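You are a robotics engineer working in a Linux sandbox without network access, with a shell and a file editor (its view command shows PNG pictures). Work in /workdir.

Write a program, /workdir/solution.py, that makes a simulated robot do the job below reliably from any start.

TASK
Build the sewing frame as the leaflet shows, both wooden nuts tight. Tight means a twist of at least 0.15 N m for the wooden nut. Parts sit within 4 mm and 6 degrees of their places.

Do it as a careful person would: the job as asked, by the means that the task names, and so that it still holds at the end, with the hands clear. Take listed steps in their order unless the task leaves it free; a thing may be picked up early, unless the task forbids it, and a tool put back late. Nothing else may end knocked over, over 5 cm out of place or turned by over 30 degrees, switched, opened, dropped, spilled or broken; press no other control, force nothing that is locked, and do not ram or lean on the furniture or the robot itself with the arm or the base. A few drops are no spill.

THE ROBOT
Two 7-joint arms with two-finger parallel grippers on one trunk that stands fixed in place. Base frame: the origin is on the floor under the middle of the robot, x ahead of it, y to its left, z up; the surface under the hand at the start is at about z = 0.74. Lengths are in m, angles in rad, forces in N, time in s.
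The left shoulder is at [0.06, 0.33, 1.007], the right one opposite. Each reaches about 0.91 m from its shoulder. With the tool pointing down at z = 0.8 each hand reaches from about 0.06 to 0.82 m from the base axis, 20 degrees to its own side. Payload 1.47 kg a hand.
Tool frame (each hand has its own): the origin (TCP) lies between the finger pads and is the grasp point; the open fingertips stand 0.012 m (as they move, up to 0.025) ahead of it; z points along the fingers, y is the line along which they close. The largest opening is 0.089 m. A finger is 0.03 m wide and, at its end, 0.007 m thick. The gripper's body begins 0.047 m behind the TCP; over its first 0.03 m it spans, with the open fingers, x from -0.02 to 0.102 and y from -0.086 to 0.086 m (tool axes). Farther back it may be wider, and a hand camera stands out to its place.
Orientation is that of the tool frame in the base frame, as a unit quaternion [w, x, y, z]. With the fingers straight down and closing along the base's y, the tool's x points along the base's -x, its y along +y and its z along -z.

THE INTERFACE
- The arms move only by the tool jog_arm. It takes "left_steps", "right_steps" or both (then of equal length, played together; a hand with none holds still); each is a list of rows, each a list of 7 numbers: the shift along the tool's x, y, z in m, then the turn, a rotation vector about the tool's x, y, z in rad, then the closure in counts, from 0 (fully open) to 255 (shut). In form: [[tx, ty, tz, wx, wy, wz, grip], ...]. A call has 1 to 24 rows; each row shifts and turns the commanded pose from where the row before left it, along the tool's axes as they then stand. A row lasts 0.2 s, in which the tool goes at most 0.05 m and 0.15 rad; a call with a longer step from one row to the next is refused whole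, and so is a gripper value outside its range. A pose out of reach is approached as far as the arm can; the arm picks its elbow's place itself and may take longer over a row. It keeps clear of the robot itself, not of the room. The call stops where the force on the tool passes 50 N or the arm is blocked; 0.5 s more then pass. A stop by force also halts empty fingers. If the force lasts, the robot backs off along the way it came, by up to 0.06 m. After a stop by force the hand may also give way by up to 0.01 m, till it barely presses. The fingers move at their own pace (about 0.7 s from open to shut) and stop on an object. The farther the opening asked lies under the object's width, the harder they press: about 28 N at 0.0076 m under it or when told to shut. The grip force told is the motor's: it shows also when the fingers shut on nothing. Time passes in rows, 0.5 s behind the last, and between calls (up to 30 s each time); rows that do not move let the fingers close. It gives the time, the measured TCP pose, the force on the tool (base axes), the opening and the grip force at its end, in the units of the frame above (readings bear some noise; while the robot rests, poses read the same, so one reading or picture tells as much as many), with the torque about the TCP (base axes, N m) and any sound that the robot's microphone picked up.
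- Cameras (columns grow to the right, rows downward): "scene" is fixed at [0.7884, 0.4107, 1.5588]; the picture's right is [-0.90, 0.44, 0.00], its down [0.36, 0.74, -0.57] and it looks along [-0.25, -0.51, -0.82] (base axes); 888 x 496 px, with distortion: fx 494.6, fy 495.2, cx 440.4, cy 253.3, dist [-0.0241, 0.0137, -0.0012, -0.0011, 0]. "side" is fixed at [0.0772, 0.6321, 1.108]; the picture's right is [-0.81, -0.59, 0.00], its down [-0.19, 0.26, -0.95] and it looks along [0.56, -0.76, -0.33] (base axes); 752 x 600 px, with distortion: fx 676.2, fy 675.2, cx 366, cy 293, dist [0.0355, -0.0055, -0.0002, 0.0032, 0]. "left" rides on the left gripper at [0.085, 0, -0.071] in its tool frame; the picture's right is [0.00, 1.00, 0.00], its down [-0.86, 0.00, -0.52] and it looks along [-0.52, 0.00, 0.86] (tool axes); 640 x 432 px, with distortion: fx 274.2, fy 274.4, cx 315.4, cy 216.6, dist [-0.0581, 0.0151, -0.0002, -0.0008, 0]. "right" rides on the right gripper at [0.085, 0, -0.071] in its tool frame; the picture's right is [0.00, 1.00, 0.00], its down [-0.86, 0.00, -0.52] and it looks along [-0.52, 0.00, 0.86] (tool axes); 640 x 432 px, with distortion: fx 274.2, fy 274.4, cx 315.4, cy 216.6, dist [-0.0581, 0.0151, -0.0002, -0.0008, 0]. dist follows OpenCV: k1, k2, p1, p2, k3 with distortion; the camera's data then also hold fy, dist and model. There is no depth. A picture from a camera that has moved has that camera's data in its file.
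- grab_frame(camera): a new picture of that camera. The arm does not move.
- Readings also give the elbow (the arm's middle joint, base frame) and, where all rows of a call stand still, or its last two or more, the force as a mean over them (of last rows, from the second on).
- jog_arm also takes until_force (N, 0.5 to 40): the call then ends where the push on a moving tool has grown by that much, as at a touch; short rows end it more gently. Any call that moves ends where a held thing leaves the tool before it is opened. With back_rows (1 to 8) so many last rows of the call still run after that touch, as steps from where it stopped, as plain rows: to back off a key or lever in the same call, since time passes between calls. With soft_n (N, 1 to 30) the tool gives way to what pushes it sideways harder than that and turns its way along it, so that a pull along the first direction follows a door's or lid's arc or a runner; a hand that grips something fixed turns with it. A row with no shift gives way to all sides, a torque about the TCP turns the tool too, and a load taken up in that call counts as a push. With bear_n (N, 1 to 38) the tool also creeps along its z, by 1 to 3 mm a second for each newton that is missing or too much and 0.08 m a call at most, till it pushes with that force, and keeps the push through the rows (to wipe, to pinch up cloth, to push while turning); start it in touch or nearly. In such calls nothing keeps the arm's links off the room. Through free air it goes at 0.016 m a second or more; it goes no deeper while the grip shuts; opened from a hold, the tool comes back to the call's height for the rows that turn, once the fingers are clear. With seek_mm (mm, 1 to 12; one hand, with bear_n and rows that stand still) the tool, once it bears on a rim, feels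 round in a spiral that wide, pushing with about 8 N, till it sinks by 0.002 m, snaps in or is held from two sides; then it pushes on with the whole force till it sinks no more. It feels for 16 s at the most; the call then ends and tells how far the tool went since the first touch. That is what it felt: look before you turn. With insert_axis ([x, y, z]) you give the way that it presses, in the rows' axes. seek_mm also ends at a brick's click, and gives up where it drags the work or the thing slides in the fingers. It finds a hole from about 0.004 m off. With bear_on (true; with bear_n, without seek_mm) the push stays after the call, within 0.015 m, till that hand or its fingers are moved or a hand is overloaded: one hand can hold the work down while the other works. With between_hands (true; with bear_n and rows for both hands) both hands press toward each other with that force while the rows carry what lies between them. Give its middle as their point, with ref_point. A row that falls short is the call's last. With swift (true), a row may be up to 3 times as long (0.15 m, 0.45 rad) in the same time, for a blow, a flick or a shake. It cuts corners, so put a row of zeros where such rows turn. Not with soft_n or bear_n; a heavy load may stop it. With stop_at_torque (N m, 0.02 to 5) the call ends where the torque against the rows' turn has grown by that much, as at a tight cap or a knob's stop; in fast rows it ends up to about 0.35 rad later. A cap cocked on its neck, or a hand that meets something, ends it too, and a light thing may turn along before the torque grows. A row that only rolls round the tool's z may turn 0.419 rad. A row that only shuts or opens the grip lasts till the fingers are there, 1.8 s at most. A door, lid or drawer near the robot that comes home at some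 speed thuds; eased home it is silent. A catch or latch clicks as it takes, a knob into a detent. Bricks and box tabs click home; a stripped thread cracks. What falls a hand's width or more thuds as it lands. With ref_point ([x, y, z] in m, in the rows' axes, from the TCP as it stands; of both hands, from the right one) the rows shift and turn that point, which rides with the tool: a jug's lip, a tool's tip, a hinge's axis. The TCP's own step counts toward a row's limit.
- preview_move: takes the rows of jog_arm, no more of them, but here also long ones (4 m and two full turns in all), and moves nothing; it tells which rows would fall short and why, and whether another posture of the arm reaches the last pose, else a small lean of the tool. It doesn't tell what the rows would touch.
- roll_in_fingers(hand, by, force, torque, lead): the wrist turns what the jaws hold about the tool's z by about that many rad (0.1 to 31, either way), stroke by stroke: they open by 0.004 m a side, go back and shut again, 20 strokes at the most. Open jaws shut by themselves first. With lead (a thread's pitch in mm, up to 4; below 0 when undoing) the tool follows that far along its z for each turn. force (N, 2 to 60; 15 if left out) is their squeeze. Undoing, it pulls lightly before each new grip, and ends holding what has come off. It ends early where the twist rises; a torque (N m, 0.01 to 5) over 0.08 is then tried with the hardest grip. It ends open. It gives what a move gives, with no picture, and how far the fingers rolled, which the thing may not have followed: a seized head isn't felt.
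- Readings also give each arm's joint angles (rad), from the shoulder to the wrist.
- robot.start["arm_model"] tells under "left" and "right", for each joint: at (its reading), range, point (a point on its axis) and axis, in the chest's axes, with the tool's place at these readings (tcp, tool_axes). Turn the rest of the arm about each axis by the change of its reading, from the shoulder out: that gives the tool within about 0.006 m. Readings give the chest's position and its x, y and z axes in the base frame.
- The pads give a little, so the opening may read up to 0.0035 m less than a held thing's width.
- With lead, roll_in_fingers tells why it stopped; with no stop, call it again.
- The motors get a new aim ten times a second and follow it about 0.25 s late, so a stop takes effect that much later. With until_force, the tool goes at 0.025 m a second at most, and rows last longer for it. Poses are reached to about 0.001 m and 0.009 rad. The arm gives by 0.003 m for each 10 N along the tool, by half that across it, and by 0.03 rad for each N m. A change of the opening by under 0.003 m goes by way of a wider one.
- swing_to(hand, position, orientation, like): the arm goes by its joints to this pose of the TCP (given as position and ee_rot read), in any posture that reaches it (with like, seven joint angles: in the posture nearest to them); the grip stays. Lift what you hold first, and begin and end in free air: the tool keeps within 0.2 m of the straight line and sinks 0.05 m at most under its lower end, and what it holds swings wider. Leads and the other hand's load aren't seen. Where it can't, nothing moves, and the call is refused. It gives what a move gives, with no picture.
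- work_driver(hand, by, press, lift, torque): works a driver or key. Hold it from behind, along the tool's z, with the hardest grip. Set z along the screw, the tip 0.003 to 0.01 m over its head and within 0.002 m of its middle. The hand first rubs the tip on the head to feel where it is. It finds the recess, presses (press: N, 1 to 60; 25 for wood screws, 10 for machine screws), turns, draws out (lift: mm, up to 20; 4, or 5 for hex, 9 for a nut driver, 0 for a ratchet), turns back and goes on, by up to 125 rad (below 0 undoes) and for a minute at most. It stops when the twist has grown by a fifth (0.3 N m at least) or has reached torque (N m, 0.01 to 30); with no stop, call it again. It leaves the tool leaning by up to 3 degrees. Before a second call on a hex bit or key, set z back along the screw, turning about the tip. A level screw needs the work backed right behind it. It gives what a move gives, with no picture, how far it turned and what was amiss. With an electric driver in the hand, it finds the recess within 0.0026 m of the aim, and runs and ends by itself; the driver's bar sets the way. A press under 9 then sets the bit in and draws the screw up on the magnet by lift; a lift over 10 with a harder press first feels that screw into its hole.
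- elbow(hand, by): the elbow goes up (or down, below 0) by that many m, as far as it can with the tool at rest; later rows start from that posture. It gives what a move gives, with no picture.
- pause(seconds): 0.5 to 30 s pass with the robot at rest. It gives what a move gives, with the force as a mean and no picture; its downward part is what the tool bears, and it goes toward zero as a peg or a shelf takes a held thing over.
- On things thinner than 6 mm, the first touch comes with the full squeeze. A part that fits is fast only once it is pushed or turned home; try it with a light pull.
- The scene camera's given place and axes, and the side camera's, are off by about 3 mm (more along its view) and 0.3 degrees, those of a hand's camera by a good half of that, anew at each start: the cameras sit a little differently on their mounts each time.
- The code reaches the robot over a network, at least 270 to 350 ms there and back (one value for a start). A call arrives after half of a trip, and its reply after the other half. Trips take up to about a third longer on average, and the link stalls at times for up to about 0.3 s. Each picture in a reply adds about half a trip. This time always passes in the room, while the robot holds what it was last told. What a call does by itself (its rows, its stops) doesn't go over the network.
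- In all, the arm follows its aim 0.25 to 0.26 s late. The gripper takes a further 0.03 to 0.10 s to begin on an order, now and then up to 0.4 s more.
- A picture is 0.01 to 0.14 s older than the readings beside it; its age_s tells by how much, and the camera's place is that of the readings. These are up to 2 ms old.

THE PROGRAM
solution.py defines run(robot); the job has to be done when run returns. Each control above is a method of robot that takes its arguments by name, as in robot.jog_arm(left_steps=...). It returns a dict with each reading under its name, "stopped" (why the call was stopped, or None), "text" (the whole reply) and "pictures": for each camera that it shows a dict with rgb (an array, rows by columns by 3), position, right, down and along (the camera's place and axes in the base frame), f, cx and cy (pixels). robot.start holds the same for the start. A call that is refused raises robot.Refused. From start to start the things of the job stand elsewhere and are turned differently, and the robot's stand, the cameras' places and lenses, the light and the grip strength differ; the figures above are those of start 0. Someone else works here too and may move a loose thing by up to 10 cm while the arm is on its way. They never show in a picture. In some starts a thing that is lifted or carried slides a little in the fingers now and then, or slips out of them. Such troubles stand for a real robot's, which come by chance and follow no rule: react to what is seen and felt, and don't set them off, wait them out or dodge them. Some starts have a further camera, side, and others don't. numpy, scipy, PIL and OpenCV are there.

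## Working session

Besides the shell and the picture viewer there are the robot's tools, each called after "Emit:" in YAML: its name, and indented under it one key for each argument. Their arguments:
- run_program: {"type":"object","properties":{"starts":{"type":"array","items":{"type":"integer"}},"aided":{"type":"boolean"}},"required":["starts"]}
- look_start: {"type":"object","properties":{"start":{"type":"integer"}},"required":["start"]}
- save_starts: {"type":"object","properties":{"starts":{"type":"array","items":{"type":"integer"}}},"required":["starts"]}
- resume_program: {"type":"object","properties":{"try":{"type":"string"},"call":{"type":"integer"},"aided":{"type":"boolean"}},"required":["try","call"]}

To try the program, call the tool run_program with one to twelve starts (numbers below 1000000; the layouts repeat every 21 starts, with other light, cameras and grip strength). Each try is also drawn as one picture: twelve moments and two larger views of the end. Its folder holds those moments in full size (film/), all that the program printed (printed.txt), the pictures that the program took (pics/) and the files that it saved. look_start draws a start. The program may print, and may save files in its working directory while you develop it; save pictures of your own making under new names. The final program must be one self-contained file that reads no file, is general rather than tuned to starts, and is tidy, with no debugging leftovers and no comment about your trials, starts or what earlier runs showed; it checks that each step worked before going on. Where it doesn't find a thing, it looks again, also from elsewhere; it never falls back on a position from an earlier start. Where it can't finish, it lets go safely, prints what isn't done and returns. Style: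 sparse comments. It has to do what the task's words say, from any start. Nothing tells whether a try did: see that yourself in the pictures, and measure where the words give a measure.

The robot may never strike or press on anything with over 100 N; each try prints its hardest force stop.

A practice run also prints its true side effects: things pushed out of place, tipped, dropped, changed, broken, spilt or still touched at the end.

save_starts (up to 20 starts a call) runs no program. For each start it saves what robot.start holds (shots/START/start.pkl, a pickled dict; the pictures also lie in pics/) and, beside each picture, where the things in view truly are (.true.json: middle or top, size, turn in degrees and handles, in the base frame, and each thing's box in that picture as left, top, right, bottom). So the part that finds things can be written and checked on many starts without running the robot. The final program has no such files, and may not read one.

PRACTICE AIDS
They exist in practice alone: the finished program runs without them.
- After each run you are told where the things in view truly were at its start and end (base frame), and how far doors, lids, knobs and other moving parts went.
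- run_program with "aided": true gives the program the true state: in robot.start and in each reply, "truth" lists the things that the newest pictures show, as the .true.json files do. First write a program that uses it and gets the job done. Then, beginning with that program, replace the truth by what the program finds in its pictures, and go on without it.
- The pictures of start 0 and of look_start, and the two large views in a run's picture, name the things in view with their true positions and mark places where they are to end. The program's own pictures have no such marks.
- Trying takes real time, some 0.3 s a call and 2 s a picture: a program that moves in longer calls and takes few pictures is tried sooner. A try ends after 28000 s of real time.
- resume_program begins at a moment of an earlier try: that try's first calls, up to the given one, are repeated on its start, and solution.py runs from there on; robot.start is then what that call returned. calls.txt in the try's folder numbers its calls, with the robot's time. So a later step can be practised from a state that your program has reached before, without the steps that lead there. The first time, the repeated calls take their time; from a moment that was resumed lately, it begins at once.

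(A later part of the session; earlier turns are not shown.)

```bash
cd /workdir && cmp solution.py final_030.py && echo same && wc -l src/*.py && cat src/f_hand.py
```

```text
same
   225 src/a_geom.py
   242 src/b_fit.py
   185 src/c_find.py
   187 src/d_arm.py
   177 src/e_grip.py
   193 src/f_hand.py
   390 src/g_job.py
   469 src/h_build.py
    98 src/z_dev.py
  2166 total


# ---------------------------------------------------------------- driving a hand

class Trouble(Exception):
    """A step went wrong; the job looks again and retries."""


MISHAPS = Trouble, ArithmeticError, LookupError, ValueError


class Hand:
    FULL_GAP = 0.089
    PADS = Z * 0.016

    def __init__(self, robot, name):
        self.robot, self.name = robot, name
        self.side = 1 if name == "left" else -1
        self.arm = Arm(name, robot.start)
        self.home = pose((0.33, self.side * 0.32, 1.11), tool_axes(0))
        self.mount = np.eye(4)
        self.closure, self.load, self.held, self.width, self.outing = 0, None, None, 0, 0
        self.read(robot.start)
        self.aim = self.T
        self.first_view = self.view(robot.start)
        self.camera = inverse(self.T) @ self.first_view.given
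        self.blocks_at_home = self.arm.blocks(self.arm.joints(self.home[None])[0][0], self.home, self.FULL_GAP)

    def read(self, reply):
        w, x, y, z = reply[f"{self.name}_ee_rot"]
        self.T = pose(reply[f"{self.name}_position"], Rotation.from_quat([x, y, z, w]).as_matrix())
        self.gap = reply[f"{self.name}_gripper_width"]
        self.force = np.array(reply[f"{self.name}_force"])
        self.joints = np.array(reply[f"{self.name}_joint angles"])
        self.stopped, self.text = reply.get("stopped"), reply.get("text", "")
        if self.load:
            self.load.T = self.T @ self.held

    def send(self, control, **arguments):
        try:
            self.read(getattr(self.robot, control)(**arguments))
        except self.robot.Refused as refusal:
            raise Trouble(f"{control} was refused ({refusal})") from None

    def view(self, reply):
        return View(reply["pictures"][self.name], self.mount, self.fingers())

    def picture(self):
        view = self.view(self.robot.grab_frame(camera=self.name))
        self.T = view.given @ inverse(self.camera)
        if self.load:
            self.load.T = self.T @ self.held
        return view

    def follow(self, poses, **options):
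        """Plays one row for each pose. False if the hand was stopped on the way or fell short."""
        for first in range(0, len(poses), 24):
            rows, start = [], self.aim
            for T in poses[first:first + 24]:
                step, self.aim = inverse(self.aim) @ T, T
                rows.append([*step[:3, 3].tolist(), *rotvec(step[:3, :3]).tolist(), self.closure])
            self.send("jog_arm", **{f"{self.name}_steps": rows}, **options)
            short = np.linalg.norm(self.T[:3, 3] - self.aim[:3, 3]) > 0.015
            self.reckon(unit(self.aim[:3, 3] - start[:3, 3]) * ("until_force" in options))
            if self.load and self.gap < self.width - 3 * MM:
                raise Trouble(f"the {self.load.kind} slipped out")
            if self.stopped or short:
                return False
        return True

    def reckon(self, line):
        """Rows add to the commanded pose, which a stop leaves somewhere on the line of the rows."""
        if self.stopped:
            self.aim = shifted(self.aim, line * (line @ (self.T[:3, 3] - self.aim[:3, 3])))
        error = np.r_[self.T[:3, 3] - self.aim[:3, 3], 0.15 * rotvec(self.T[:3, :3] @ self.aim[:3, :3].T)]
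        if np.linalg.norm(error) > 5 * MM + 0.3 * MM * np.linalg.norm(self.force):
            self.aim = self.T

    def glide(self, *goals, pace=0.02, **options):
        poses = [self.aim]
        for goal in goals:
            a = poses[-1]
            twist = np.r_[goal[:3, 3] - a[:3, 3], rotvec(goal[:3, :3] @ a[:3, :3].T)]
            n = 1 + int(max(np.linalg.norm(twist[:3]) / pace, np.linalg.norm(twist[3:]) / 0.12))
            poses += [twisted(a, twist * (k + 1) / n, a[:3, 3]) for k in range(n)]
        return self.follow(poses[1:], **options)

    def want_gap(self, gap):
        self.closure = int(round(255 * np.clip(1 - gap / self.FULL_GAP, 0, 1)))

    def set_gap(self, gap):
        self.want_gap(gap)
        self.follow([self.aim])

    def swing(self, T):
        """Goes by the joints, into the posture that the paths are planned for."""
        x, y, z, w = Rotation.from_matrix(T[:3, :3]).as_quat().tolist()
        like = self.arm.joints(T[None])[0][0].tolist()
        self.send("swing_to", hand=self.name, position=T[:3, 3].tolist(), orientation=[w, x, y, z], like=like)
        self.aim = T
        self.reckon(np.zeros(3))

    def roll(self, by, torque):
        """Turns a nut along its thread. True once the twist has reached that torque."""
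        self.send("roll_in_fingers", hand=self.name, by=by, torque=torque, lead=np.copysign(2.0, by).item())
        self.aim = self.T
        self.want_gap(self.gap)
        if self.gap < 0.03:
            raise Trouble("the fingers lost the nut")
        return "rose to the torque" in self.text

    def crank(self, foot, height, by, torque):
        """Like roll, for a hand that has to lean: strokes about the axis of a nut at some height over its foot."""
        stance, stroke = shifted(self.aim, -Z * height), np.copysign(np.pi / 4, by)

        def turned():
            return wrap(yaw_of(self.T) - yaw_of(stance))

        def arc(end, pace, **options):
            angles = np.linspace(turned(), end, 2 + int(abs(end - turned()) / pace))[1:]
            return self.follow([twisted(stance, np.r_[Z * height, Z * a], foot) for a in angles], **options)

        start, end, stops = 0.0, -stroke / 2, 0
        for _ in range(round(by / stroke) + 1):
            self.set_gap(NUT_WIDTH + SPARE)
            self.aim = self.T
            arc(start, 0.13)
            self.set_gap(0)
            if self.gap < 0.03:
                raise Trouble("the fingers lost the nut")
            arc(end, 0.066 if height > 0.004 else 0.033, stop_at_torque=0.85 * torque)
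            stops = (stops + 1) * ("torque grew" in self.text)
            if stops == 2:
                break
            start, end = (turned(), turned() - stroke / 3) if stops else (stroke / 2, -stroke / 2)
            height = max(height - PITCH * stroke / (2 * np.pi), 0.5 * MM)
        self.release()
        self.aim = self.T
        arc(0.0, 0.13)
        return stops == 2

    def lower(self, depth, force, pace=0.0015):
        """Straight down until the push has grown by that force. True at a touch."""
        return not self.glide(shifted(self.aim, -Z * depth), pace=pace, until_force=force)

    def press(self):
        """Bears down gently and gives way to the sides, so that a chamfer can guide the load."""
        self.follow([self.aim] * 8, bear_n=8, soft_n=1, insert_axis=(-self.aim[2, :3]).tolist())
        self.aim = self.T
        if self.force[2] > 2:
            self.lower(0.005, 1)  # the stop sets the commanded pose back to the measured one

    def slide(self, depth, shift):
        """Comes down on a thing, draws it along by friction and lifts off."""
        if self.lower(depth, 3, 0.003):
            self.glide(shifted(self.aim, shift), pace=0.007, bear_n=4, insert_axis=(-self.aim[2, :3]).tolist())
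            self.aim = self.T
        self.rise(RISE)

    def rise(self, height):
        self.glide(shifted(self.aim, Z * height), pace=0.012)

    def grasp(self, part, grip):
        """Shuts the fingers, which draw the part into their middle and in line with their pads."""
        self.set_gap(0)
        if abs(self.gap - grip.width) > 3 * MM:
            raise Trouble(f"the fingers missed the {part.kind}")
        held = inverse(self.T) @ part.T
        centre = carry(held @ grip.T, self.PADS)
        self.held = twisted(held, np.r_[-centre[1] * Y, np.cross(held[:3, :3] @ grip.T[:3, 1], Y)], centre)
        self.load, self.width, part.T = part, self.gap, self.T @ self.held

    def release(self):
        self.load = None
        self.set_gap(self.gap + SPARE)

    def fingers(self):
        return Part("fingers", self.T, finger_shape(self.gap))

    def balls(self):
        if not self.load:
            return hand_balls(max(self.gap, self.FULL_GAP * (1 - self.closure / 255)))
        slid = shifted(self.held, -SLIDE * self.T[2, :3])
        return np.vstack([hand_balls(self.gap), part_balls(self.load, self.held), part_balls(self.load, slid)])

    def blocks(self):
        """The room that the arm takes, and with a load also the room that it needs to lower it."""
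        blocks = self.arm.blocks(self.joints, self.T, self.gap)
        return blocks + [(shifted(T, -Z * 0.06), half) for T, half in blocks[-3:] if self.load]

    @property
    def parked(self):
        return np.linalg.norm(self.T[:3, 3] - self.home[:3, 3]) < 0.02
```

```bash
cd /workdir && cat t34.py && python3 t34.py '02[89]' && ls runs | tail -40 && cat mk.sh mkd.sh lg.sh
```

```text
import glob,re,numpy as np,sys
for f in sorted(glob.glob('runs/%s_*/log.txt'%sys.argv[1])):
    L=open(f).read().split('\n'); cur=[]
    for l in L:
        if l.startswith('> screw'):
            c=np.array(re.search(r'nut\[(.*?)\]',l)[1].split(),float); cur=[]; head=l[l.index(']')+1:]
        if 'stop_at_torque' in l:
            q=re.search(r'\} \[(.*?)\] F\[(.*?)\] M\[(.*?)\]',l); p=np.array(q[1].split(),float); F,M=(np.array(q[k].split(','),float) for k in (2,3))
            cur.append(('%.2f'%(M[2]+np.cross((p-c)/1e3,F)[2]))+'!'*('torque grew' in l))
        if l.startswith('< screw') and cur: print(f[5:17],head,len(cur),cur[5],cur[20],cur[-5:])
028_start115  right cost 10.5 lean 20 w 39+14 53 0.05 -0.01 ['-0.01', '-0.01', '-0.07!', '-0.19!', '-0.23!']
028_start116  left cost 15.9 lean -20 w 39+14 53 0.02 0.03 ['0.03', '0.02', '-0.09!', '0.08!', '0.10!']
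028_start117  left cost 10.3 lean 10 w 39+14 53 0.02 0.02 ['0.05', '0.04', '-0.06!', '-0.20!', '-0.21!']
028_start120  left cost 10.3 lean -20 w 39+14 54 -0.00 0.03 ['0.04', '0.10', '0.02!', '-0.25!', '-0.24!']
029_start129  right cost 10.3 lean 20 w 39+14 54 0.00 0.01 ['0.04', '0.04', '-0.18!', '-0.26!', '-0.16!']
029_start130  left cost 11.2 lean 10 w 39+14 55 -0.02 0.00 ['0.02', '0.00', '0.14', '-0.20!', '-0.21!']
027_start108
027_start109
027_start110
027_start111
028_start112
028_start113
028_start114
028_start115
028_start116
028_start117
028_start118
028_start119
028_start120
028_start121
028_start122
028_start123
029_start124
029_start125
029_start126
029_start127
029_start128
029_start129
029_start130
029_start131
029_start132
029_start133
029_start134
029_start135
030_start140
030_start141
030_start142
030_start143
030_start144
030_start145
030_start146
030_start147
030_start148
030_start149
030_start150
030_start151
#!/bin/bash
# mk.sh: development build; mk.sh final: the clean file
cd /workdir
if [ "$1" = final ]; then cat src/[a-y]_*.py > solution.py; else cat src/[a-z]_*.py > solution.py; fi
python -c "import ast;ast.parse(open('solution.py').read())"
#!/bin/bash
# mkd.sh COUNT AT starts... : dev build with forced drops on these (saved) starts; none = all
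cd /workdir; ./mk.sh; c=$1; at=$2; shift 2
python - "$c" "$at" "$@" >> solution.py <<'P'
import sys,pickle
keys=[tuple(pickle.load(open(f'shots/{s}/start.pkl','rb'))['left_position']) for s in sys.argv[3:]]
print(f'\nDROP_COUNT={sys.argv[1]}; DROP_AT={sys.argv[2]}; DROP_KEYS={keys}')
print(open('x_drop.py').read())
P
#!/bin/bash
# compact log: drop plain travel rows
grep -v "^    mount\|^    =" runs/$1*/log.txt | grep -v "^  #[0-9]* t[0-9]* jog_ . n[0-9]*  \[[^|]*q7 [-0-9.]* *$" | grep -v "^  #[0-9]* t[0-9]* swin [^|]*q7 [-0-9.]* *$" | sed "s/true-belief/e/; s/q3 [-0-9.]* q7 [-0-9.]*//; s/the force on the tool changed by as much as was asked.*/touch/; s/{'until_force'://; s/jog_ //; s/stopped in row//; s/(left hand)//; s/(right hand)//; s/ M\[[^]]*\]//; s/stops so far: [0-9]* *|*//" | grep -v "^> let_go  $\|^< let_go  $\|^> inspect\|^> leave\|^< leave\|^> insert" | cut -c1-${2:-200}
```

```bash
cd /workdir && grep -n "stop_at_torque" runs/028_start116/log.txt | tail -5 | cut -c1-400; echo; n=$(grep -n "stop_at_torque" runs/028_start116/log.txt | tail -1 | cut -d: -f1); sed -n "$((n-14)),$((n+14))p" runs/028_start116/log.txt | cut -c1-400; ls runs/028_start116; cat src/z_dev.py
```

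```text
814:  #550 t1218 jog_ l n24 {'stop_at_torque': 0.23800000000000002} [413.3 -137.7 937.4] F[-0.4, 0.4, 0.3] M[-0.01, -0.03, 0.03] w38.2 q3 0.19 q7 -2.3 
818:  #554 t1230 jog_ l n24 {'stop_at_torque': 0.23800000000000002} [414.3 -138.0 937.1] F[-0.6, -0.1, 0.0] M[-0.03, 0.01, 0.02] w39.5 q3 0.23 q7 -2.3 
822:  #558 t1242 jog_ l n24 {'stop_at_torque': 0.23800000000000002} [414.1 -137.7 937.5] F[-0.1, -0.7, 1.2] M[-0.04, 0.03, -0.09] w40.3 q3 0.16 q7 -2.1 stopped in row 20 (left hand): the torque grew by the amount asked; the commanded pose is now the measured one
829:  #565 t1251 jog_ l n12 {'stop_at_torque': 0.23800000000000002} [414.1 -137.1 937.9] F[-0.5, -0.6, 0.1] M[-0.04, 0.0, 0.08] w38.6 q3 0.15 q7 -1.9 stopped in row 3 (left hand): the torque grew by the amount asked; the commanded pose is now the measured one
833:  #569 t1256 jog_ l n9 {'stop_at_torque': 0.23800000000000002} [413.3 -137.2 937.8] F[0.1, 0.0, 0.0] M[0.0, -0.02, 0.1] w38.9 q3 0.15 q7 -2.0 stopped in row 3 (left hand): the torque grew by the amount asked; the commanded pose is now the measured one

  #555 t1232 jog_ l n1  [413.9 -138.7 937.6] F[0.1, 0.6, 0.3] M[0.02, 0.03, -0.01] w53.6 q3 0.23 q7 -2.3 
  #556 t1234 jog_ l n7  [413.9 -135.1 937.7] F[-0.3, 0.2, 0.1] M[-0.01, -0.01, -0.06] w53.6 q3 0.07 q7 -1.5 
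  #557 t1235 jog_ l n1  [414.1 -134.8 937.5] F[-0.4, -0.8, -0.1] M[-0.03, 0.0, 0.02] w40.3 q3 0.07 q7 -1.5 
  #558 t1242 jog_ l n24 {'stop_at_torque': 0.23800000000000002} [414.1 -137.7 937.5] F[-0.1, -0.7, 1.2] M[-0.04, 0.03, -0.09] w40.3 q3 0.16 q7 -2.1 stopped in row 20 (left hand): the torque grew by the amount asked; the commanded pose is now the measured one
  #559 t1243 jog_ l n1  [414.2 -137.7 937.4] F[0.6, -0.2, 1.2] M[0.04, 0.01, 0.01] w53.9 q3 0.16 q7 -2.1 
  #560 t1244 jog_ l n2  [413.9 -136.4 937.4] F[0.2, -1.2, -0.5] M[0.03, 0.0, 0.01] w53.9 q3 0.14 q7 -1.9 
  #561 t1245 jog_ l n1  [413.8 -136.5 937.7] F[-0.3, -0.5, 0.6] M[0.02, -0.03, -0.04] w53.9 q3 0.14 q7 -1.9 
  #562 t1247 jog_ l n1  [414.0 -136.9 937.8] F[-0.4, -0.2, -0.1] M[0.0, -0.01, 0.02] w52.6 q3 0.14 q7 -1.9 
  #563 t1248 jog_ l n1  [414.1 -137.0 937.7] F[0.7, 0.4, -0.5] M[0.04, 0.02, 0.01] w52.6 q3 0.14 q7 -1.9 
  #564 t1250 jog_ l n1  [414.0 -136.9 937.8] F[-0.9, -0.5, -0.9] M[0.03, 0.02, 0.03] w38.6 q3 0.14 q7 -1.9 
  #565 t1251 jog_ l n12 {'stop_at_torque': 0.23800000000000002} [414.1 -137.1 937.9] F[-0.5, -0.6, 0.1] M[-0.04, 0.0, 0.08] w38.6 q3 0.15 q7 -1.9 stopped in row 3 (left hand): the torque grew by the amount asked; the commanded pose is now the measured one
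  #566 t1252 jog_ l n1  [414.2 -137.1 937.8] F[0.8, 0.0, 0.2] M[-0.01, 0.0, 0.0] w52.6 q3 0.15 q7 -1.9 
  #567 t1253 jog_ l n1  [413.2 -137.3 937.7] F[-0.5, 0.3, -0.6] M[0.02, 0.02, -0.02] w52.6 q3 0.15 q7 -1.9 
  #568 t1255 jog_ l n1  [413.3 -137.1 937.8] F[0.2, -0.2, 3.1] M[-0.01, -0.03, 0.06] w38.9 q3 0.15 q7 -1.9 
  #569 t1256 jog_ l n9 {'stop_at_torque': 0.23800000000000002} [413.3 -137.2 937.8] F[0.1, 0.0, 0.0] M[0.0, -0.02, 0.1] w38.9 q3 0.15 q7 -2.0 stopped in row 3 (left hand): the torque grew by the amount asked; the commanded pose is now the measured one
  #570 t1258 jog_ l n1  [413.2 -137.3 937.8] F[1.1, -1.1, 0.5] M[-0.05, 0.02, 0.01] w52.7 q3 0.15 q7 -2.0 
  #571 t1258 jog_ l n1  [414.6 -136.6 937.1] F[-0.1, 0.4, 0.4] M[-0.01, -0.03, 0.01] w52.7 q3 0.14 q7 -1.9 
  #572 pic52 left
    fit 0.63 l0.29 v1 moved [0.6 -0.1 0.0] [0.  0.  0.3] crossbar true-belief [-1.6 -0.7 0.0] yaw -0.7 tilt 0/0.0
    fit 0.92 l0.40 v1 moved [-0.4 -0.4 -3.4] [0.  0.  1.6] nut true-belief [-1.2 -0.1 -0.6] yaw 0.1 tilt 180/0.0
    fit 0.77 l0.40 v1 moved [-0.4 -0.6 -3.5] [ 0.   0.  -9.2] nut true-belief [-1.3 0.0 -0.5] yaw -4.1 tilt 180/0.0
    fit 0.63 l0.36 v1 moved [0.0 -0.0 -3.6] [ 0.  0. 10.] nut true-belief [-1.6 -0.5 -0.4] yaw 6.7 tilt 180/0.0
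< screw nut true-belief [-1.3 0.0 -0.5] yaw -4.1 tilt 180/0.0 
  #573 t1261 jog_ l n5  [413.3 -136.5 986.9] F[-0.2, 1.3, 0.5] M[0.0, 0.01, 0.01] w52.7 q3 0.16 q7 -1.9 
  #574 pic53 left
> inspect nut[411.3 -137.0 913.5] 
    fit 0.96 l0.66 v1 moved [0.0 0.2 -1.0] [0. 0. 0.] nut true-belief [-1.3 -0.2 0.5] yaw -4.1 tilt 180/0.0
    fit 0.40 l0.34 v1 moved [-0.0 -0.3 -4.6] [0. 0. 0.] nut true-belief [-1.3 0.3 -1.9] yaw -4.1 tilt 180/0.0
< inspect nut true-belief [-1.3 0.0 -0.5] yaw -4.1 tilt 180/0.0 True
calls.txt
film.png
log.txt
printed.txt
solution.py
start.pkl
trace.pkl


# ================================================================ development logging
import sys, pickle, time, traceback, functools
_NAMES={'frame bed':'bed','gate strip':'strip','sewing key':'key','cord peg':'peg','wooden nut':'nut','miniature book':'book','frame leaflet':'leaflet'}
_LOG=open('log.txt','w'); _EV=[]; _S={'job':None,'n':0,'truth':[],'pics':0,'t':0}
np.set_printoptions(suppress=True,linewidth=200)
def _p(*a): print(*a,file=_LOG,flush=True)
def _mm(v): return '['+' '.join('%.1f'%(x*1000) for x in v)+']'
def _vs(part):
    c=[t for t in _S['truth'] if _NAMES.get(t['name'],t['name'])==part.kind and 'centre' in t]
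    if not c: return ''
    t=min(c,key=lambda t:np.linalg.norm(np.array(t['centre'])-part.middle))
    per={'nut':45,'upright':90,'peg':1}.get(part.kind,180)
    return '%s true-belief %s yaw %.1f tilt %s/%.1f'%(part.kind,_mm(np.array(t['centre'])-part.middle),wrap(t['yaw']-np.degrees(yaw_of(part.T)),per),t['tilt'],np.degrees(lean_of(part.T)))
class _Proxy:
    def __init__(s,r): s.r=r; s.start=r.start; s.Refused=r.Refused; s.keys=set(r.start)
    def __getattr__(s,name):
        def f(**k):
            _S['n']+=1
            try: r=getattr(s.r,name)(**k)
            except s.r.Refused as e: _p('  #%d %s REFUSED %s'%(_S['n'],name,e)); _S['n']-=1; raise
            if r.get('truth'): _S['truth']=r['truth']
            job=_S['job']
            if name=='grab_frame':
                _S['pics']+=1; _p('  #%d pic%d %s'%(_S['n'],_S['pics'],k['camera'])); return r
            h=k.get('hand') or ('left' if 'left_steps' in k else 'right' if 'right_steps' in k else None)
            if h is None or h+'_position' not in r: _p('  #%d %s'%(_S['n'],name)); return r
            opt={a:b for a,b in k.items() if not a.endswith('_steps') and a not in('hand','like','orientation','position')}
            extra=[l for l in r['text'].split('\n') if l and not l.startswith(('t:','left','right','chest','truth')) and len(l)<400]
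            extra=[l[:260] for l in extra if not l.startswith((' ','{','[','stops so far'))][:4]
            _p('  #%d t%.0f %s %s n%d %s %s F%s M%s w%.1f q3 %.2f q7 %.1f %s'%(_S['n'],r['t'],name[:4],h[0],len(k.get(h+'_steps',[])),opt or '',_mm(r[h+'_position']),r[h+'_force'],r[h+'_moment'],r[h+'_gripper_width']*1000,r[h+'_joint angles'][2],r[h+'_joint angles'][6],' | '.join(extra)))
            return r
        return f
def _snap(tag):
    job=_S['job']
    _EV.append(dict(tag=tag,pics=_S['pics'],n=_S['n'],truth=_S['truth'],parts=[(p.kind,p.T.copy(),p.seat) for p in job.parts],
        side_wall=job.side_wall,hands={h.name:dict(aim=h.aim,closure=h.closure,camera=h.camera,T=h.T,gap=h.gap,mount=h.mount.copy(),held=h.held,load=job.parts.index(h.load) if h.load in job.parts else None) for h in job.hands}))
def _wrap(cls,name):
    g=getattr(cls,name)
    def f(self,*a,**k):
        part=next((x.part if isinstance(x,Plan) else x.load if isinstance(x,Hand) else x for x in a if isinstance(x,(Plan,Part,Hand))),None)
        plan=next((x for x in a if isinstance(x,Plan)),None)
        _p('>',name,part.kind+_mm(part.middle) if part else [x for x in a if isinstance(x,str)] or '','%s cost %.1f lean %.0f w %.0f'%(plan.hand.name,plan.cost,np.degrees(np.arcsin(plan.grip.T[2,0])),plan.grip.width*1000)+'+%.0f'%(plan.grip.spare*1000) if plan else '')
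        try: r=g(self,*a,**k)
        except Trouble as e: _p('< TROUBLE',name,e,_vs(part) if part else ''); _snap(name+'!'); raise
        except Exception: _p('< EXCEPTION',name,traceback.format_exc()); print('EXC',name); _snap(name+'!'); raise
        _p('<',name,_vs(part) if part else '',r if isinstance(r,(bool,str,np.bool_)) else '%.2f'%r if isinstance(r,float) else ''); _snap(name)
        if name in('survey','resurvey'):
            for p in self.parts: _p('    =',p.kind,_mm(p.middle),'%.2f'%p.merit,'done'*bool(p.seat),_vs(p)[len(p.kind):])
            for h in self.hands: _p('    mount',_mm(h.mount[:3,3]),_mm(rotvec(h.mount[:3,:3])))
        return r
    setattr(cls,name,f)
for _n in ('survey','study','take','put','insert','relay','resurvey','search','screw','verify','let_go','set_down','inspect','check_tenon','clear_ahead','hand_over','drag','free'):
    if hasattr(Job,_n): _wrap(Job,_n)
_fit=fit
def fit(part,views,*a,**k):
    T=part.T.copy(); m=part.middle; r=_fit(part,views,*a,**k)
    if sys._getframe(1).f_code.co_name in('track','judged','inspect','side_view','put','nut_height') and 'resurvey' not in (sys._getframe(2).f_code.co_name,sys._getframe(3).f_code.co_name): _p('    fit %.2f l%.2f v%d moved %s %s %s'%(r,likeness(part,views,a[0])[0],len(views),_mm(part.middle-m),np.degrees(rotvec(part.T[:3,:3]@T[:3,:3].T)).round(1),_vs(part))); _snap('fit')
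    return r
_pic=Hand.picture
def _picture(self):
    v=_pic(self); _snap('pic '+self.name)
    if self.load: _p('    held',_vs(self.load))
    return v
Hand.picture=_picture
_init=Job.__init__
def _ini(self,robot): _init(self,robot); _S['job']=self
Job.__init__=_ini
_run=run
def run(robot):
    t=time.process_time()
    pickle.dump({k:v for k,v in robot.start.items() if k not in('pictures','text')},open('start.pkl','wb'))
    try:
        _run(_Proxy(robot))
    except Exception: _p(traceback.format_exc()); print(traceback.format_exc()[-600:])
    finally: _verdict(); pickle.dump(_EV,open('trace.pkl','wb')); _p('cpu',time.process_time()-t,'pics',_S['pics'])


def _verdict():
    try:
        job=_S['job']; truth=[]
        for cam in ('scene','left','right'):
            truth+=[t for t in job.hands[0].robot.r.grab_frame(camera=cam).get('truth') or [] if 'size' in t]
        for e in _EV[::-1][:12]: truth+=[t for t in e['truth'] if t['name'] in('sewing key','gate strip') and t['centre'][2]<0.7745 and t['centre'][2]>0.765]
        if not truth: return
        b=[t for t in truth if t['name']=='frame bed'][0]; B=level(*b['centre'][:2],TABLE,np.radians(b['yaw'])); out=[]
        bed=job.one('bed').T
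        if np.linalg.norm(bed[:2,3]-B[:2,3])<0.002 and abs(wrap(yaw_of(bed)-yaw_of(B)))<0.012: B=level(*B[:3,3],yaw_of(bed))
        for k,r in RECIPES.items():
            for at in r.seats:
                p=carry(B,(np.array(at)+([0,-22,150] if r.base=='crossbar' else 0))*MM+SHAPES[k].middle)
                c=[t for t in truth if _NAMES.get(t['name'],t['name'])==k]
                t=min(c,key=lambda t:np.linalg.norm(t['centre']-p)) if c else None
                out.append((k,1000*np.linalg.norm(t['centre']-p),t['tilt']) if t else (k,999,0))
        bad=[o for o in out if o[1]>3.5 or 5<o[2]<175 or (o[2]>5 and o[0] in('key','peg','upright'))]
        s='VERDICT %s worst %.1f %s'%('BAD' if bad else 'ok',max(o[1] for o in out),[(k,round(d),t) for k,d,t in bad]); print(s); _p(s)
    except Exception: _p(traceback.format_exc())
```

```bash
cd /workdir && cat src/h_build.py
```

```text
# ---------------------------------------------------------------- the job

class Job(Bench):
    PATIENCE = 10
    TORQUE = 0.28
    THREAD, SPIN = 0.010, 4 * np.pi

    def options(self, part, grips, skip=(), later=()):
        """Each hand with its usable grips and its obstacles, among them parts that will stand there later."""
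        grips, extra = list(grips), [block_of(p) for p in later]
        rooms = [(hand, self.blocks(hand, part, *skip, alone=True) + extra) for hand in self.hands]
        return [(hand, usable(hand, part, grips, blocks, self.setbacks), blocks) for hand, blocks in rooms]

    def ease(self, part, skip=(), later=()):
        """What the best grip on a part costs; 50 if there is none."""
        return min(grips[0].cost if grips else 50 for _, grips, _ in self.options(part, first_grips(part), skip, later))

    def plans(self, part, seats, skip=(), later=()):
        options = self.options(part, fitting_grips(part, RECIPES[part.kind].lean), skip, later)
        return [cheapest(plan_move(hand, part, grips, likes(part.kind, seat), blocks)
                         for hand, grips, blocks in options) for seat in seats]

    def choose(self, kind):
        """The next part and seat: the easiest, but of the uprights the harder one, while there is room."""
        loose, seats = self.loose(kind), self.seats(kind)
        for part, number in itertools.product(loose, seats):
            if self.started(part, seats[number]):
                return part, number
        costs = np.array([[plan.cost if plan else 15 for plan in self.plans(part, seats.values())] for part in loose])
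        rows, columns = optimize.linear_sum_assignment(costs)
        k = np.argsort(costs[rows, columns])[-1 if kind == "upright" else 0]
        return loose[rows[k]], list(seats)[columns[k]]

    def free_spots(self, part, up):
        """Poses on the bare table, amid the places where things stood, the roomiest first."""
        low, high = self.ground.min(0), self.ground.max(0)
        points = np.mgrid[low[0]:high[0]:0.02, low[1]:high[1]:0.02].reshape(2, -1).T
        points = points[self.inland(points) > 0.01]
        rest = inverse(level_frame(part, up))
        rest[2, 3] -= carry(rest, part.shape.corners)[:, 2].min()
        yaws = [0] if lean_of(rest) < 0.1 and part.kind in ROUND else AROUND[::3]
        spots = [level(*p, TABLE, yaw_of(self.one("bed").T) + yaw) @ rest for p in points for yaw in yaws]
        balls = np.array([part_balls(part, T) for T in spots])
        room = clearance(balls[..., :3], balls[0, :, 3], [block_of(p) for p in self.parts if p is not part]).min(1)
        chosen = []
        for k in np.argsort(-room)[:(room > 0.008).sum()]:
            if len(chosen) < 10 + 2 * len(yaws) and all(np.linalg.norm(spots[k] - T) > 0.06 for T in chosen):
                chosen.append(spots[k])
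        return chosen

    def free(self, part, seat=None, later=()):
        """Moves a part, or what hems it in, so that it can be gripped better. False if nothing can be done."""
        if self.relay(part, seat, later):
            return True
        near = [p for kind in RECIPES for p in self.loose(kind) if p is not part and p.distance(part.middle) < 0.1]
        near.sort(key=lambda p: p.distance(part.middle))
        cost = self.ease(part)
        hindering = [p for p in near if p.distance(part.middle) < 0.025 or self.ease(part, [p]) < cost - 2]
        return (any(self.relay(p, None, later) for p in hindering) or self.drag(part, hindering)
                or any(self.relay(p, None, later) for p in near if p not in hindering))

    def relay(self, part, seat, later):
        """Sets a part down where it can be taken with a better grip. False if there is no way to."""
        if seat is None:
            seat = min(self.seats(part.kind).values(), key=lambda T: np.linalg.norm(T[:3, 3] - part.middle))
        options, routes = self.options(part, first_grips(part)), []
        for spot in self.free_spots(part, part.T[2, :3]):
            goals = spot[None] if part.lying else likes(part.kind, spot)
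            first = cheapest(plan_move(hand, part, grips, goals, blocks) for hand, grips, blocks in options)
            there = Part(part.kind, spot)
            if first and np.linalg.norm(there.middle - part.middle) > 0.06:
                second = (self.plans(there, [seat], [part], later)[0]
                          or self.plan_hand_over(there, seat, lifting_grips, [part])[1])
                routes += [(first.cost + second.cost, first)] if second else []
        if routes:
            plan = min(routes, key=lambda route: route[0])[1]
            self.take(plan)
            self.set_down(plan.hand, plan.seat)
        return bool(routes)

    def ways_out(self, part):
        """For each direction, the room that a part can slide to without leaving what it lies on, and that shift."""
        shape, others = part.shape, [p for p in self.parts if p is not part]
        inner = shape.size / 2 - 2 * MM
        points = carry(part.T, np.clip(shape.edges[:, :3], shape.middle - inner, shape.middle + inner))
        foot = np.r_[part.middle[:2], points[:, 2].min() - 0.01]
        under = next((p for p in others if p.distance(foot) < 0), None)
        depth = (lambda at: -under.distance(at)) if under else self.inland
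        others = [p for p in others if p is not under]
        for yaw in yaw_of(self.one("bed").T) + AROUND:
            shifts = np.arange(0, 0.16, 0.005)[:, None] * rotation(Z * yaw)[:, 0]
            room = np.array([p.distance(points[::2] + shifts[:, None]).min(1) for p in others])
            clear = (room > np.minimum(room[:, :1] - 0.5 * MM, 0)).all(0)
            borne = depth(foot + shifts) > min(depth(foot), 0.008) - MM
            free = np.logical_and.accumulate(clear & borne)
            if free[4]:
                k = (np.minimum(room.min(0), 0.06) - 0.1 * np.linalg.norm(shifts, axis=1))[4:free.sum()].argmax() + 4
                yield room[:, k].min(), shifts[k]

    def drags(self, part, target):
        """Ways to slide a part so that the target can be gripped: cost, part, hand, its pose on the part, shift."""
        stances = []
        for hand in self.hands:
            poses, blocks = pressing_poses(hand.arm, part), self.blocks(hand, part, alone=True)
            costs = stance_cost(hand.arm, poses, 0, blocks) + 12 * (1 + poses[:, 2, 2])
            easiest = np.argsort(costs)[:40]
            stances.append((hand, poses[easiest], costs[easiest], blocks))
        for room, shift in sorted(self.ways_out(part), key=lambda way: -way[0])[:10]:
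            there = Part(part.kind, shifted(part.T, shift))
            after = self.ease(there, [part]) if part is target else self.ease(target, [part], [there])
            after = min(after, 30) + 8 * np.exp(-room / 0.02) + self.setbacks * CHANCE.random()
            for hand, poses, costs, blocks in stances:
                along = np.max([stance_cost(hand.arm, pose(shift * t) @ poses, 0, blocks) for t in (0.3, 0.65, 1)], 0)
                total = costs + along
                if total.min() < 100:
                    yield after + total.min() / 2, part, hand, poses[total.argmin()], shift

    def drag(self, target, hindering):
        """Slides a hemmed-in part or a neighbour with the shut fingertips. False if there is no way to."""
        flat = [p for p in [target] + hindering if p.kind in LONG or p.kind == "key" and p.lying]
        ways = [way for part in flat for way in self.drags(part, target)]
        if ways:
            _, part, hand, T, shift = min(ways, key=lambda way: way[0])
            hand.want_gap(0)
            self.travel(hand, shifted(T, Z * 0.035))
            hand.slide(0.045, shift)
            part.T, self.setbacks = shifted(part.T, shift), self.setbacks + 1
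            if self.study(part) < LIKELY:
                self.lose(part)
        return bool(ways)

    def clear_ahead(self):
        """Fetches a small part that would be out of reach behind the standing frame. False if none was moved."""
        frame = [Part(kind, seat) for kind in ("upright", "crossbar") for seat in self.seats(kind).values()]
        gone = self.loose("upright") + self.loose("crossbar")
        for part in self.loose("nut") + self.loose("peg"):
            if self.clearings > 0 and self.ease(part, gone, frame) > 16:
                self.clearings -= 1
                if self.free(part, None, frame):
                    return True
        return False

    def plan_hand_over(self, part, seat, lifts=first_grips, skip=()):
        """For a part on its side: plans for the hand that lifts it and for the hand that fits it."""
        best = None, None
        if part.lying:
            seated = Part(part.kind, seat)
            finals = list(fitting_grips(seated, RECIPES[part.kind].lean))
            options = self.options(part, lifts(part), skip)
            for (giver, grips, _), (taker, _, blocks) in zip(options, options[::-1]):
                pairs = ((grip, partners(grip, finals)) for grip in grips)
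                for grip, second in itertools.islice((pair for pair in pairs if pair[1]), 6):
                    plan = plan_move(taker, seated, second, likes(part.kind, seat), blocks)
                    if plan and plan is cheapest([best[1], plan]):
                        best = Plan(grip.cost, giver, part, grip, None), plan._replace(part=part)
        return best

    def meeting(self, giver, grip):
        """A pose of the giver's load, low over the table, at which the other hand can come in with that grip."""
        part, taker, tool = giver.load, self.other(giver), inverse(giver.held)
        up, across = -unit(tool[:3, 2] + grip.T[:3, 2]), unit(grip.T[:3, 2] - tool[:3, 2])
        middle = inverse(pose(grip.T[:3, 3], np.c_[np.cross(across, up), across, up]))
        centre, yaws = self.one("bed").middle, np.arange(-1.2, 1.3, 0.4) + np.pi * (giver.side < 0)
        places = itertools.product(centre[0] + np.array([-0.14, -0.07, 0]), centre[1] + np.array([-0.05, 0.05, 0.15]),
                                   (0.87, 0.94, 1.01), yaws, (-0.3, 0, 0.3))
        poses = np.array([level(*place) @ pose(axes=rotation(X * roll)) @ middle for *place, roll in places])
        costs, balls = 12 * poses[:, 2, 3] + CHANCE.random(len(poses)) * self.setbacks, hand_balls(grip.width + SPARE)
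        for hand, T, body in ((giver, tool, giver.balls()), (taker, grip.T, balls), (taker, backed(grip.T), balls)):
            strain, room = hand.arm.judge(poses @ T, body, self.blocks(hand, part, alone=True))
            costs += strain + 100 * (room.min(1) < 0.015) + 4 * np.exp(-np.maximum(room.min(1), 0) / 0.02)
        for k in np.argsort(costs)[:(costs < 100).sum()]:
            links = giver.arm.blocks(giver.arm.joints((poses[k] @ tool)[None])[0][0], poses[k] @ tool, giver.gap)[:-2]
            if taker.arm.judge(np.array([poses[k] @ grip.T, poses[k] @ backed(grip.T)]), balls, links)[1].min() > 0.03:
                return poses[k]
        raise Trouble("the hands can't meet")

    def hand_over(self, giver, plan):
        taker, part, grip = plan.hand, plan.part, plan.grip
        self.travel(giver, self.meeting(giver, grip) @ inverse(giver.held))
        taker.want_gap(grip.width + SPARE)
        self.travel(taker, backed(part.T @ grip.T))
        x, y, z = giver.T[:3, :3].T
        freedoms = [np.vstack([moves([(z, slide), (x, slide)], [(y, turn)]), moves([(y, 1.5 * MM)])])
                    for slide, turn in ((0.004, 0.06), (SLIDE, 0.3))]
        self.refit(part, [giver.picture(), taker.picture()], freedoms, carry(giver.T, giver.PADS))
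        giver.held = inverse(giver.T) @ part.T
        taker.glide(backed(part.T @ grip.T, 0.035))
        try:
            if not taker.glide(part.T @ grip.T, pace=0.003, until_force=4):
                raise Trouble("the hands didn't meet well")
            taker.grasp(part, grip)
        finally:
            empty = giver if taker.load else taker
            empty.release()
            empty.glide(backed(empty.aim))

    def reach(self, plan):
        """Puts the open fingers around a part."""
        hand, part, grip = plan.hand, plan.part, plan.grip
        hand.want_gap(grip.width + grip.spare)
        self.travel(hand, shifted(part.T @ grip.T, Z * RISE))
        self.straighten(hand, 0.03)
        spins = part.kind in ("peg", "upright") and not part.lying
        if not self.track(part, [hand.picture()], on_table(0.006, 0 if spins else 0.08), widen=(1, 2)):
            self.lose(part)
        hand.glide(shifted(part.T @ grip.T, Z * 0.035))
        if hand.lower(0.035 + MM * part.lying, 5, 0.003):
            if hand.T[2, 3] > (part.T @ grip.T)[2, 3] + 2.5 * MM:
                raise Trouble(f"something is in the way of the {part.kind}")
            hand.rise(MM)

    def take(self, plan):
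        hand, part = plan.hand, plan.part
        self.reach(plan)
        hand.grasp(part, plan.grip)
        if part.kind in LONG and self.setbacks < 3 and self.comb(part, [hand.picture()]):
            hand.release()
            raise Trouble(f"the {part.kind} was moved")
        hand.rise(RISE)

    def side_view(self, hand, base, own):
        """The other hand's picture of a load, shifted to agree with what is known of the base."""
        other, part = self.other(hand), hand.load
        view = self.look([other], carry(part.T, Z * 0.005), 0.22, 0.5, [own], part) if other.parked else other.picture()
        if view and base:
            twin, covers = Part(base.kind, base.T), self.covers(base)
            if fit(twin, [view], covers, moves([(axis, 2.5 * MM) for axis in view.T[:3, :2].T])) > CONFIRMED:
                view.given = base.T @ inverse(twin.T) @ view.given
        return view

    def sight(self, hand, base, helped):
        """Measures the base, and how the load sits in the fingers. One camera alone can't tell a slide."""
        part, views = hand.load, [hand.picture()]
        if base and not self.track(base, views, on_table(0.004, 0.02), widen=(1, 3)):
            raise Trouble(f"the {base.kind} isn't where it was")
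        if helped:
            views += filter(None, [self.side_view(hand, base, views[0])])
        y = hand.T[:3, 1]
        x = unit(np.cross(y, Z))
        freedoms = [moves([(y, 2 * MM)])]
        if len(views) > 1:
            rest = moves([(y, 1.5 * MM)], [(x, 0.015)])
            freedoms = [np.vstack([moves([(Z, down), (x, along)], [(y, turn)]), rest])
                        for down, along, turn in ((0.003, 0.002, 0.03), (SLIDE, 0.007, 0.06), (0.02, 0.012, 0.2))]
        self.refit(part, views, freedoms, carry(hand.T, hand.PADS))
        if base and part.kind == "upright" and len(views) > 1:
            self.turn_tenon(part, views[1:])
        before, hand.held = hand.held, inverse(hand.T) @ part.T
        if np.linalg.norm(hand.held[:3, 2] - before[:3, 2]) > 0.3:
            raise Trouble(f"the {part.kind} sits askew in the fingers")
        return views

    def set_down(self, hand, spot):
        part = hand.load
        self.travel(hand, shifted(spot @ inverse(hand.held), Z * 0.034))
        self.sight(hand, None, True)
        hand.glide(shifted(spot @ inverse(hand.held), Z * 0.02))
        hand.lower(0.04, 3)
        hand.release()
        part.T = pose(np.r_[part.T[:2, 3], spot[2, 3]], spot[:3, :3])
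        hand.rise(RISE)

    def put(self, plan):
        """Carries the load into its seat and returns that seat as last measured."""
        hand, part, recipe = plan.hand, plan.part, RECIPES[plan.part.kind]
        base, depth = self.one(recipe.base), recipe.depth * MM
        place = inverse(base.T) @ plan.seat
        self.travel(hand, shifted(plan.seat @ inverse(hand.held), Z * (depth + 0.034)))
        for attempt in range(5):
            views = self.sight(hand, base, part.kind == "upright" or attempt > 0)
            seat = min((base.T @ place @ level(0, 0, 0, a) for a in recipe.turns),
                       key=lambda T: abs(yaw_of(inverse(T) @ part.T)))
            if part.kind == "nut":
                stud = Part("stud", seat)
                fit(stud, views, [part, base], moves([(view.T[:3, 0], MM) for view in views]))
                seat = stud.T
            if self.insert(hand, seat, 0.6 * MM * attempt):
                return seat
            self.sight(hand, None, True)
            foot = carry(part.T, part.shape.solids[-1 if part.kind == "key" else 0][0])
            if foot[:, 2].max() < seat[2, 3] + depth - 4 * MM:
                return seat
            hand.rise(seat[2, 3] + depth + 0.034 - part.T[2, 3])
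        raise Trouble(f"the {part.kind} won't go in")

    def insert(self, hand, seat, spread):
        """Lowers the load, in a few tries around the seat. True if it went all the way down."""
        part = hand.load
        rim = seat[2, 3] + RECIPES[part.kind].depth * MM
        floor = seat[2, 3] + self.THREAD * (part.kind == "nut")
        hand.glide(shifted(seat @ inverse(hand.held), Z * (rim - seat[2, 3] + 0.022)))
        if hand.lower(0.019, 5, 0.003):
            hand.rise(0.003)
        for k in range(3):
            miss = seat[:3, 3] + k * (spread + 0.3 * MM) * rotation(Z * CHANCE.uniform(0, 7))[:, 0] - part.T[:3, 3]
            if np.linalg.norm(miss[:2]) > 0.8 * MM:
                hand.glide(shifted(hand.aim, 0.8 * miss * [1, 1, 0]))
            touched = hand.lower(part.T[2, 3] - floor + 0.008, 5)
            if part.T[2, 3] > floor + 3 * MM:
                hand.press()
                if floor + 3 * MM < part.T[2, 3] < rim - 2 * MM:
                    touched = hand.lower(part.T[2, 3] - floor + 0.008, 5)
            if part.T[2, 3] < floor + 3 * MM:
                return touched
            if part.T[2, 3] < rim - 4 * MM:
                break
            hand.rise(0.003)
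        return False

    def screw(self, plan, number):
        """Runs a nut down its stud, from between the fingers, and tightens it."""
        hand, nut = plan.hand, plan.part
        stance = level(0, 0, 0, -yaw_of(plan.grip.T)) @ plan.grip.T
        stance[2, 3], hand.load = hand.T[2, 3] - nut.T[2, 3], None
        seat = self.seats("nut")[number][:3, 3]
        foot = seat + (nut.T[:3, 3] - seat) * [0.5, 0.5, 0]
        for _ in range(7):
            height = max(nut.T[2, 3] - foot[2], MM)
            hand.glide(level(*foot + Z * height, yaw_of(hand.aim)) @ stance)
            turn = hand.roll if stance[2, 2] < -0.995 else functools.partial(hand.crank, foot, height)
            if not turn(self.SPIN, self.TORQUE):
                nut.T = pose(foot + Z * (height - self.SPIN / (2 * np.pi) * PITCH))
            elif self.nut_height(nut, number, hand.picture()) < 2.5 * MM:
                return
            else:
                turn(-4, self.TORQUE)
        raise Trouble("a nut won't tighten")

    def nut_height(self, nut, number, view):
        """How far a nut on its stud stands above the crossbar."""
        self.track(self.one("crossbar"), [view], on_table(0.004, 0.02), widen=(1,))
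        seat, covers, trials = self.seats("nut")[number], [c for c in self.parts if c is not nut], []
        across = view.T[:3, 0]
        freedom = np.vstack([moves([(Z, 0.007), (across, 0.003)], [(Z, 0.14)]), moves([(np.cross(across, Z), MM)])])
        for turn in AROUND[:3]:
            trials.append(Part("nut", seat @ level(0, 0, 0.004, turn)))
            fit(trials[-1], [view], covers, freedom)
            trials[-1].merit = likeness(trials[-1], [view], covers)[0]
        best = likeliest(trials)
        if best.merit < LIKELY:
            self.lose(nut)
        nut.T = best.T
        return nut.T[2, 3] - seat[2, 3]

    def fit_next(self, kind):
        self.search(kind)
        if not self.loose(kind):
            raise Trouble(f"no loose {kind} was found")
        if kind in ("upright", "crossbar") and self.clear_ahead():
            return
        part, number = self.choose(kind)
        seat = self.seats(kind)[number]
        doubtful = self.setbacks or lean_of(part.T) > 0.03 or self.started(part, seat)
        if doubtful and self.study(part) < LIKELY:
            self.lose(part)
        if kind != "nut" and self.home(part, seat):
            part.seat, self.setbacks = number, 0
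            return
        if kind == "upright" and not part.lying:
            self.check_tenon(part)
        lift, plan = self.plan_hand_over(part, seat)
        plan = plan or self.plans(part, [seat])[0]
        if plan is None:
            if not self.free(part, seat):
                raise Trouble(f"no hand can take the {kind}")
            return
        if kind == "nut" and self.started(part, seat) and part.T[2, 3] < seat[2, 3] + self.THREAD + 3 * MM:
            self.reach(plan)
        else:
            self.take(lift or plan)
            if lift:
                self.hand_over(lift.hand, plan)
            seat = self.put(plan)
        if kind == "nut":
            self.screw(plan, number)
        else:
            plan.hand.release()
            part.T = seat
        plan.hand.rise(RISE)
        if not self.inspect(part, [hand.picture() for hand in self.hands if not hand.parked]):
            raise Trouble(f"the {kind} doesn't look seated")
        part.seat, self.setbacks = number, 0

    @staticmethod
    def home(part, seat):
        away = part.middle - carry(seat, part.shape.middle)
        return np.linalg.norm(away[:2]) < 3.5 * MM and abs(away[2]) < 2.5 * MM and lean_of(part.T) < 0.09

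    @staticmethod
    def started(part, seat):
        """Whether a part is in this seat, or part of the way in."""
        away = part.T[:3, 3] - seat[:3, 3]
        return np.linalg.norm(away[:2]) < 0.006 and abs(away[2]) < RECIPES[part.kind].depth * MM + 0.005

    def drop_spots(self, hand):
        """Free spots for the load as it is held, the easiest first."""
        part = hand.load
        spots = self.free_spots(part, -hand.held[2, :3])
        spots = np.reshape([likes(part.kind, T) if lean_of(T) < 0.1 else [T] for T in spots], (-1, 4, 4))
        if not len(spots):
            return spots
        costs = stance_cost(hand.arm, spots @ inverse(hand.held), hand.gap + SPARE, self.blocks(hand, part))
        return spots[np.argsort(costs)[:(costs < 100).sum()]]

    def let_go(self, hand):
        """Frees a hand after trouble and lifts it clear."""
        part = hand.load
        if part and hand.gap > hand.width - 3 * MM:
            hand.rise(0.04)
            for spot in self.drop_spots(hand)[:4]:
                try:
                    return self.set_down(hand, spot)
                except Trouble:
                    if hand.gap < hand.width - 3 * MM:
                        break
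            else:
                hand.lower(0.25, 4, 0.005)
        if part:
            self.parts.remove(part)
        if hand.closure == 255:
            hand.release()
        if hand.T[2, 3] < 0.98:
            hand.rise(RISE)

    def recover(self):
        for hand in sorted(self.hands, key=lambda hand: hand.load is not None):
            try:
                self.let_go(hand)
                self.park(hand)
            except MISHAPS:
                hand.load = None

    def build(self):
        stale = False
        for _ in range(70):
            try:
                if not self.surveyed:
                    self.survey()
                elif not self.next_kind():
                    self.resurvey(("strip", "key", "nut", "peg"))
                elif stale:
                    self.resurvey([self.next_kind()])
                stale = False
                if not self.next_kind():
                    return
                self.fit_next(self.next_kind())
            except MISHAPS as trouble:
                print(f"Trouble: {trouble}.")
                self.setbacks, stale = self.setbacks + 1, True
                self.recover()
                if self.setbacks > self.PATIENCE:
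                    return

    def finish(self):
        for hand in self.hands:
            try:
                self.park(hand)
            except Trouble:
                print(f"The {hand.name} hand stays where it is.")
        left = [f"{self.unfitted(kind)} x {kind}" for kind in RECIPES if self.unfitted(kind)]
        print("Not fitted: " + ", ".join(left) if left else "The sewing frame is built.")


def run(robot):
    job = Job(robot)
    job.build()
    job.finish()
```

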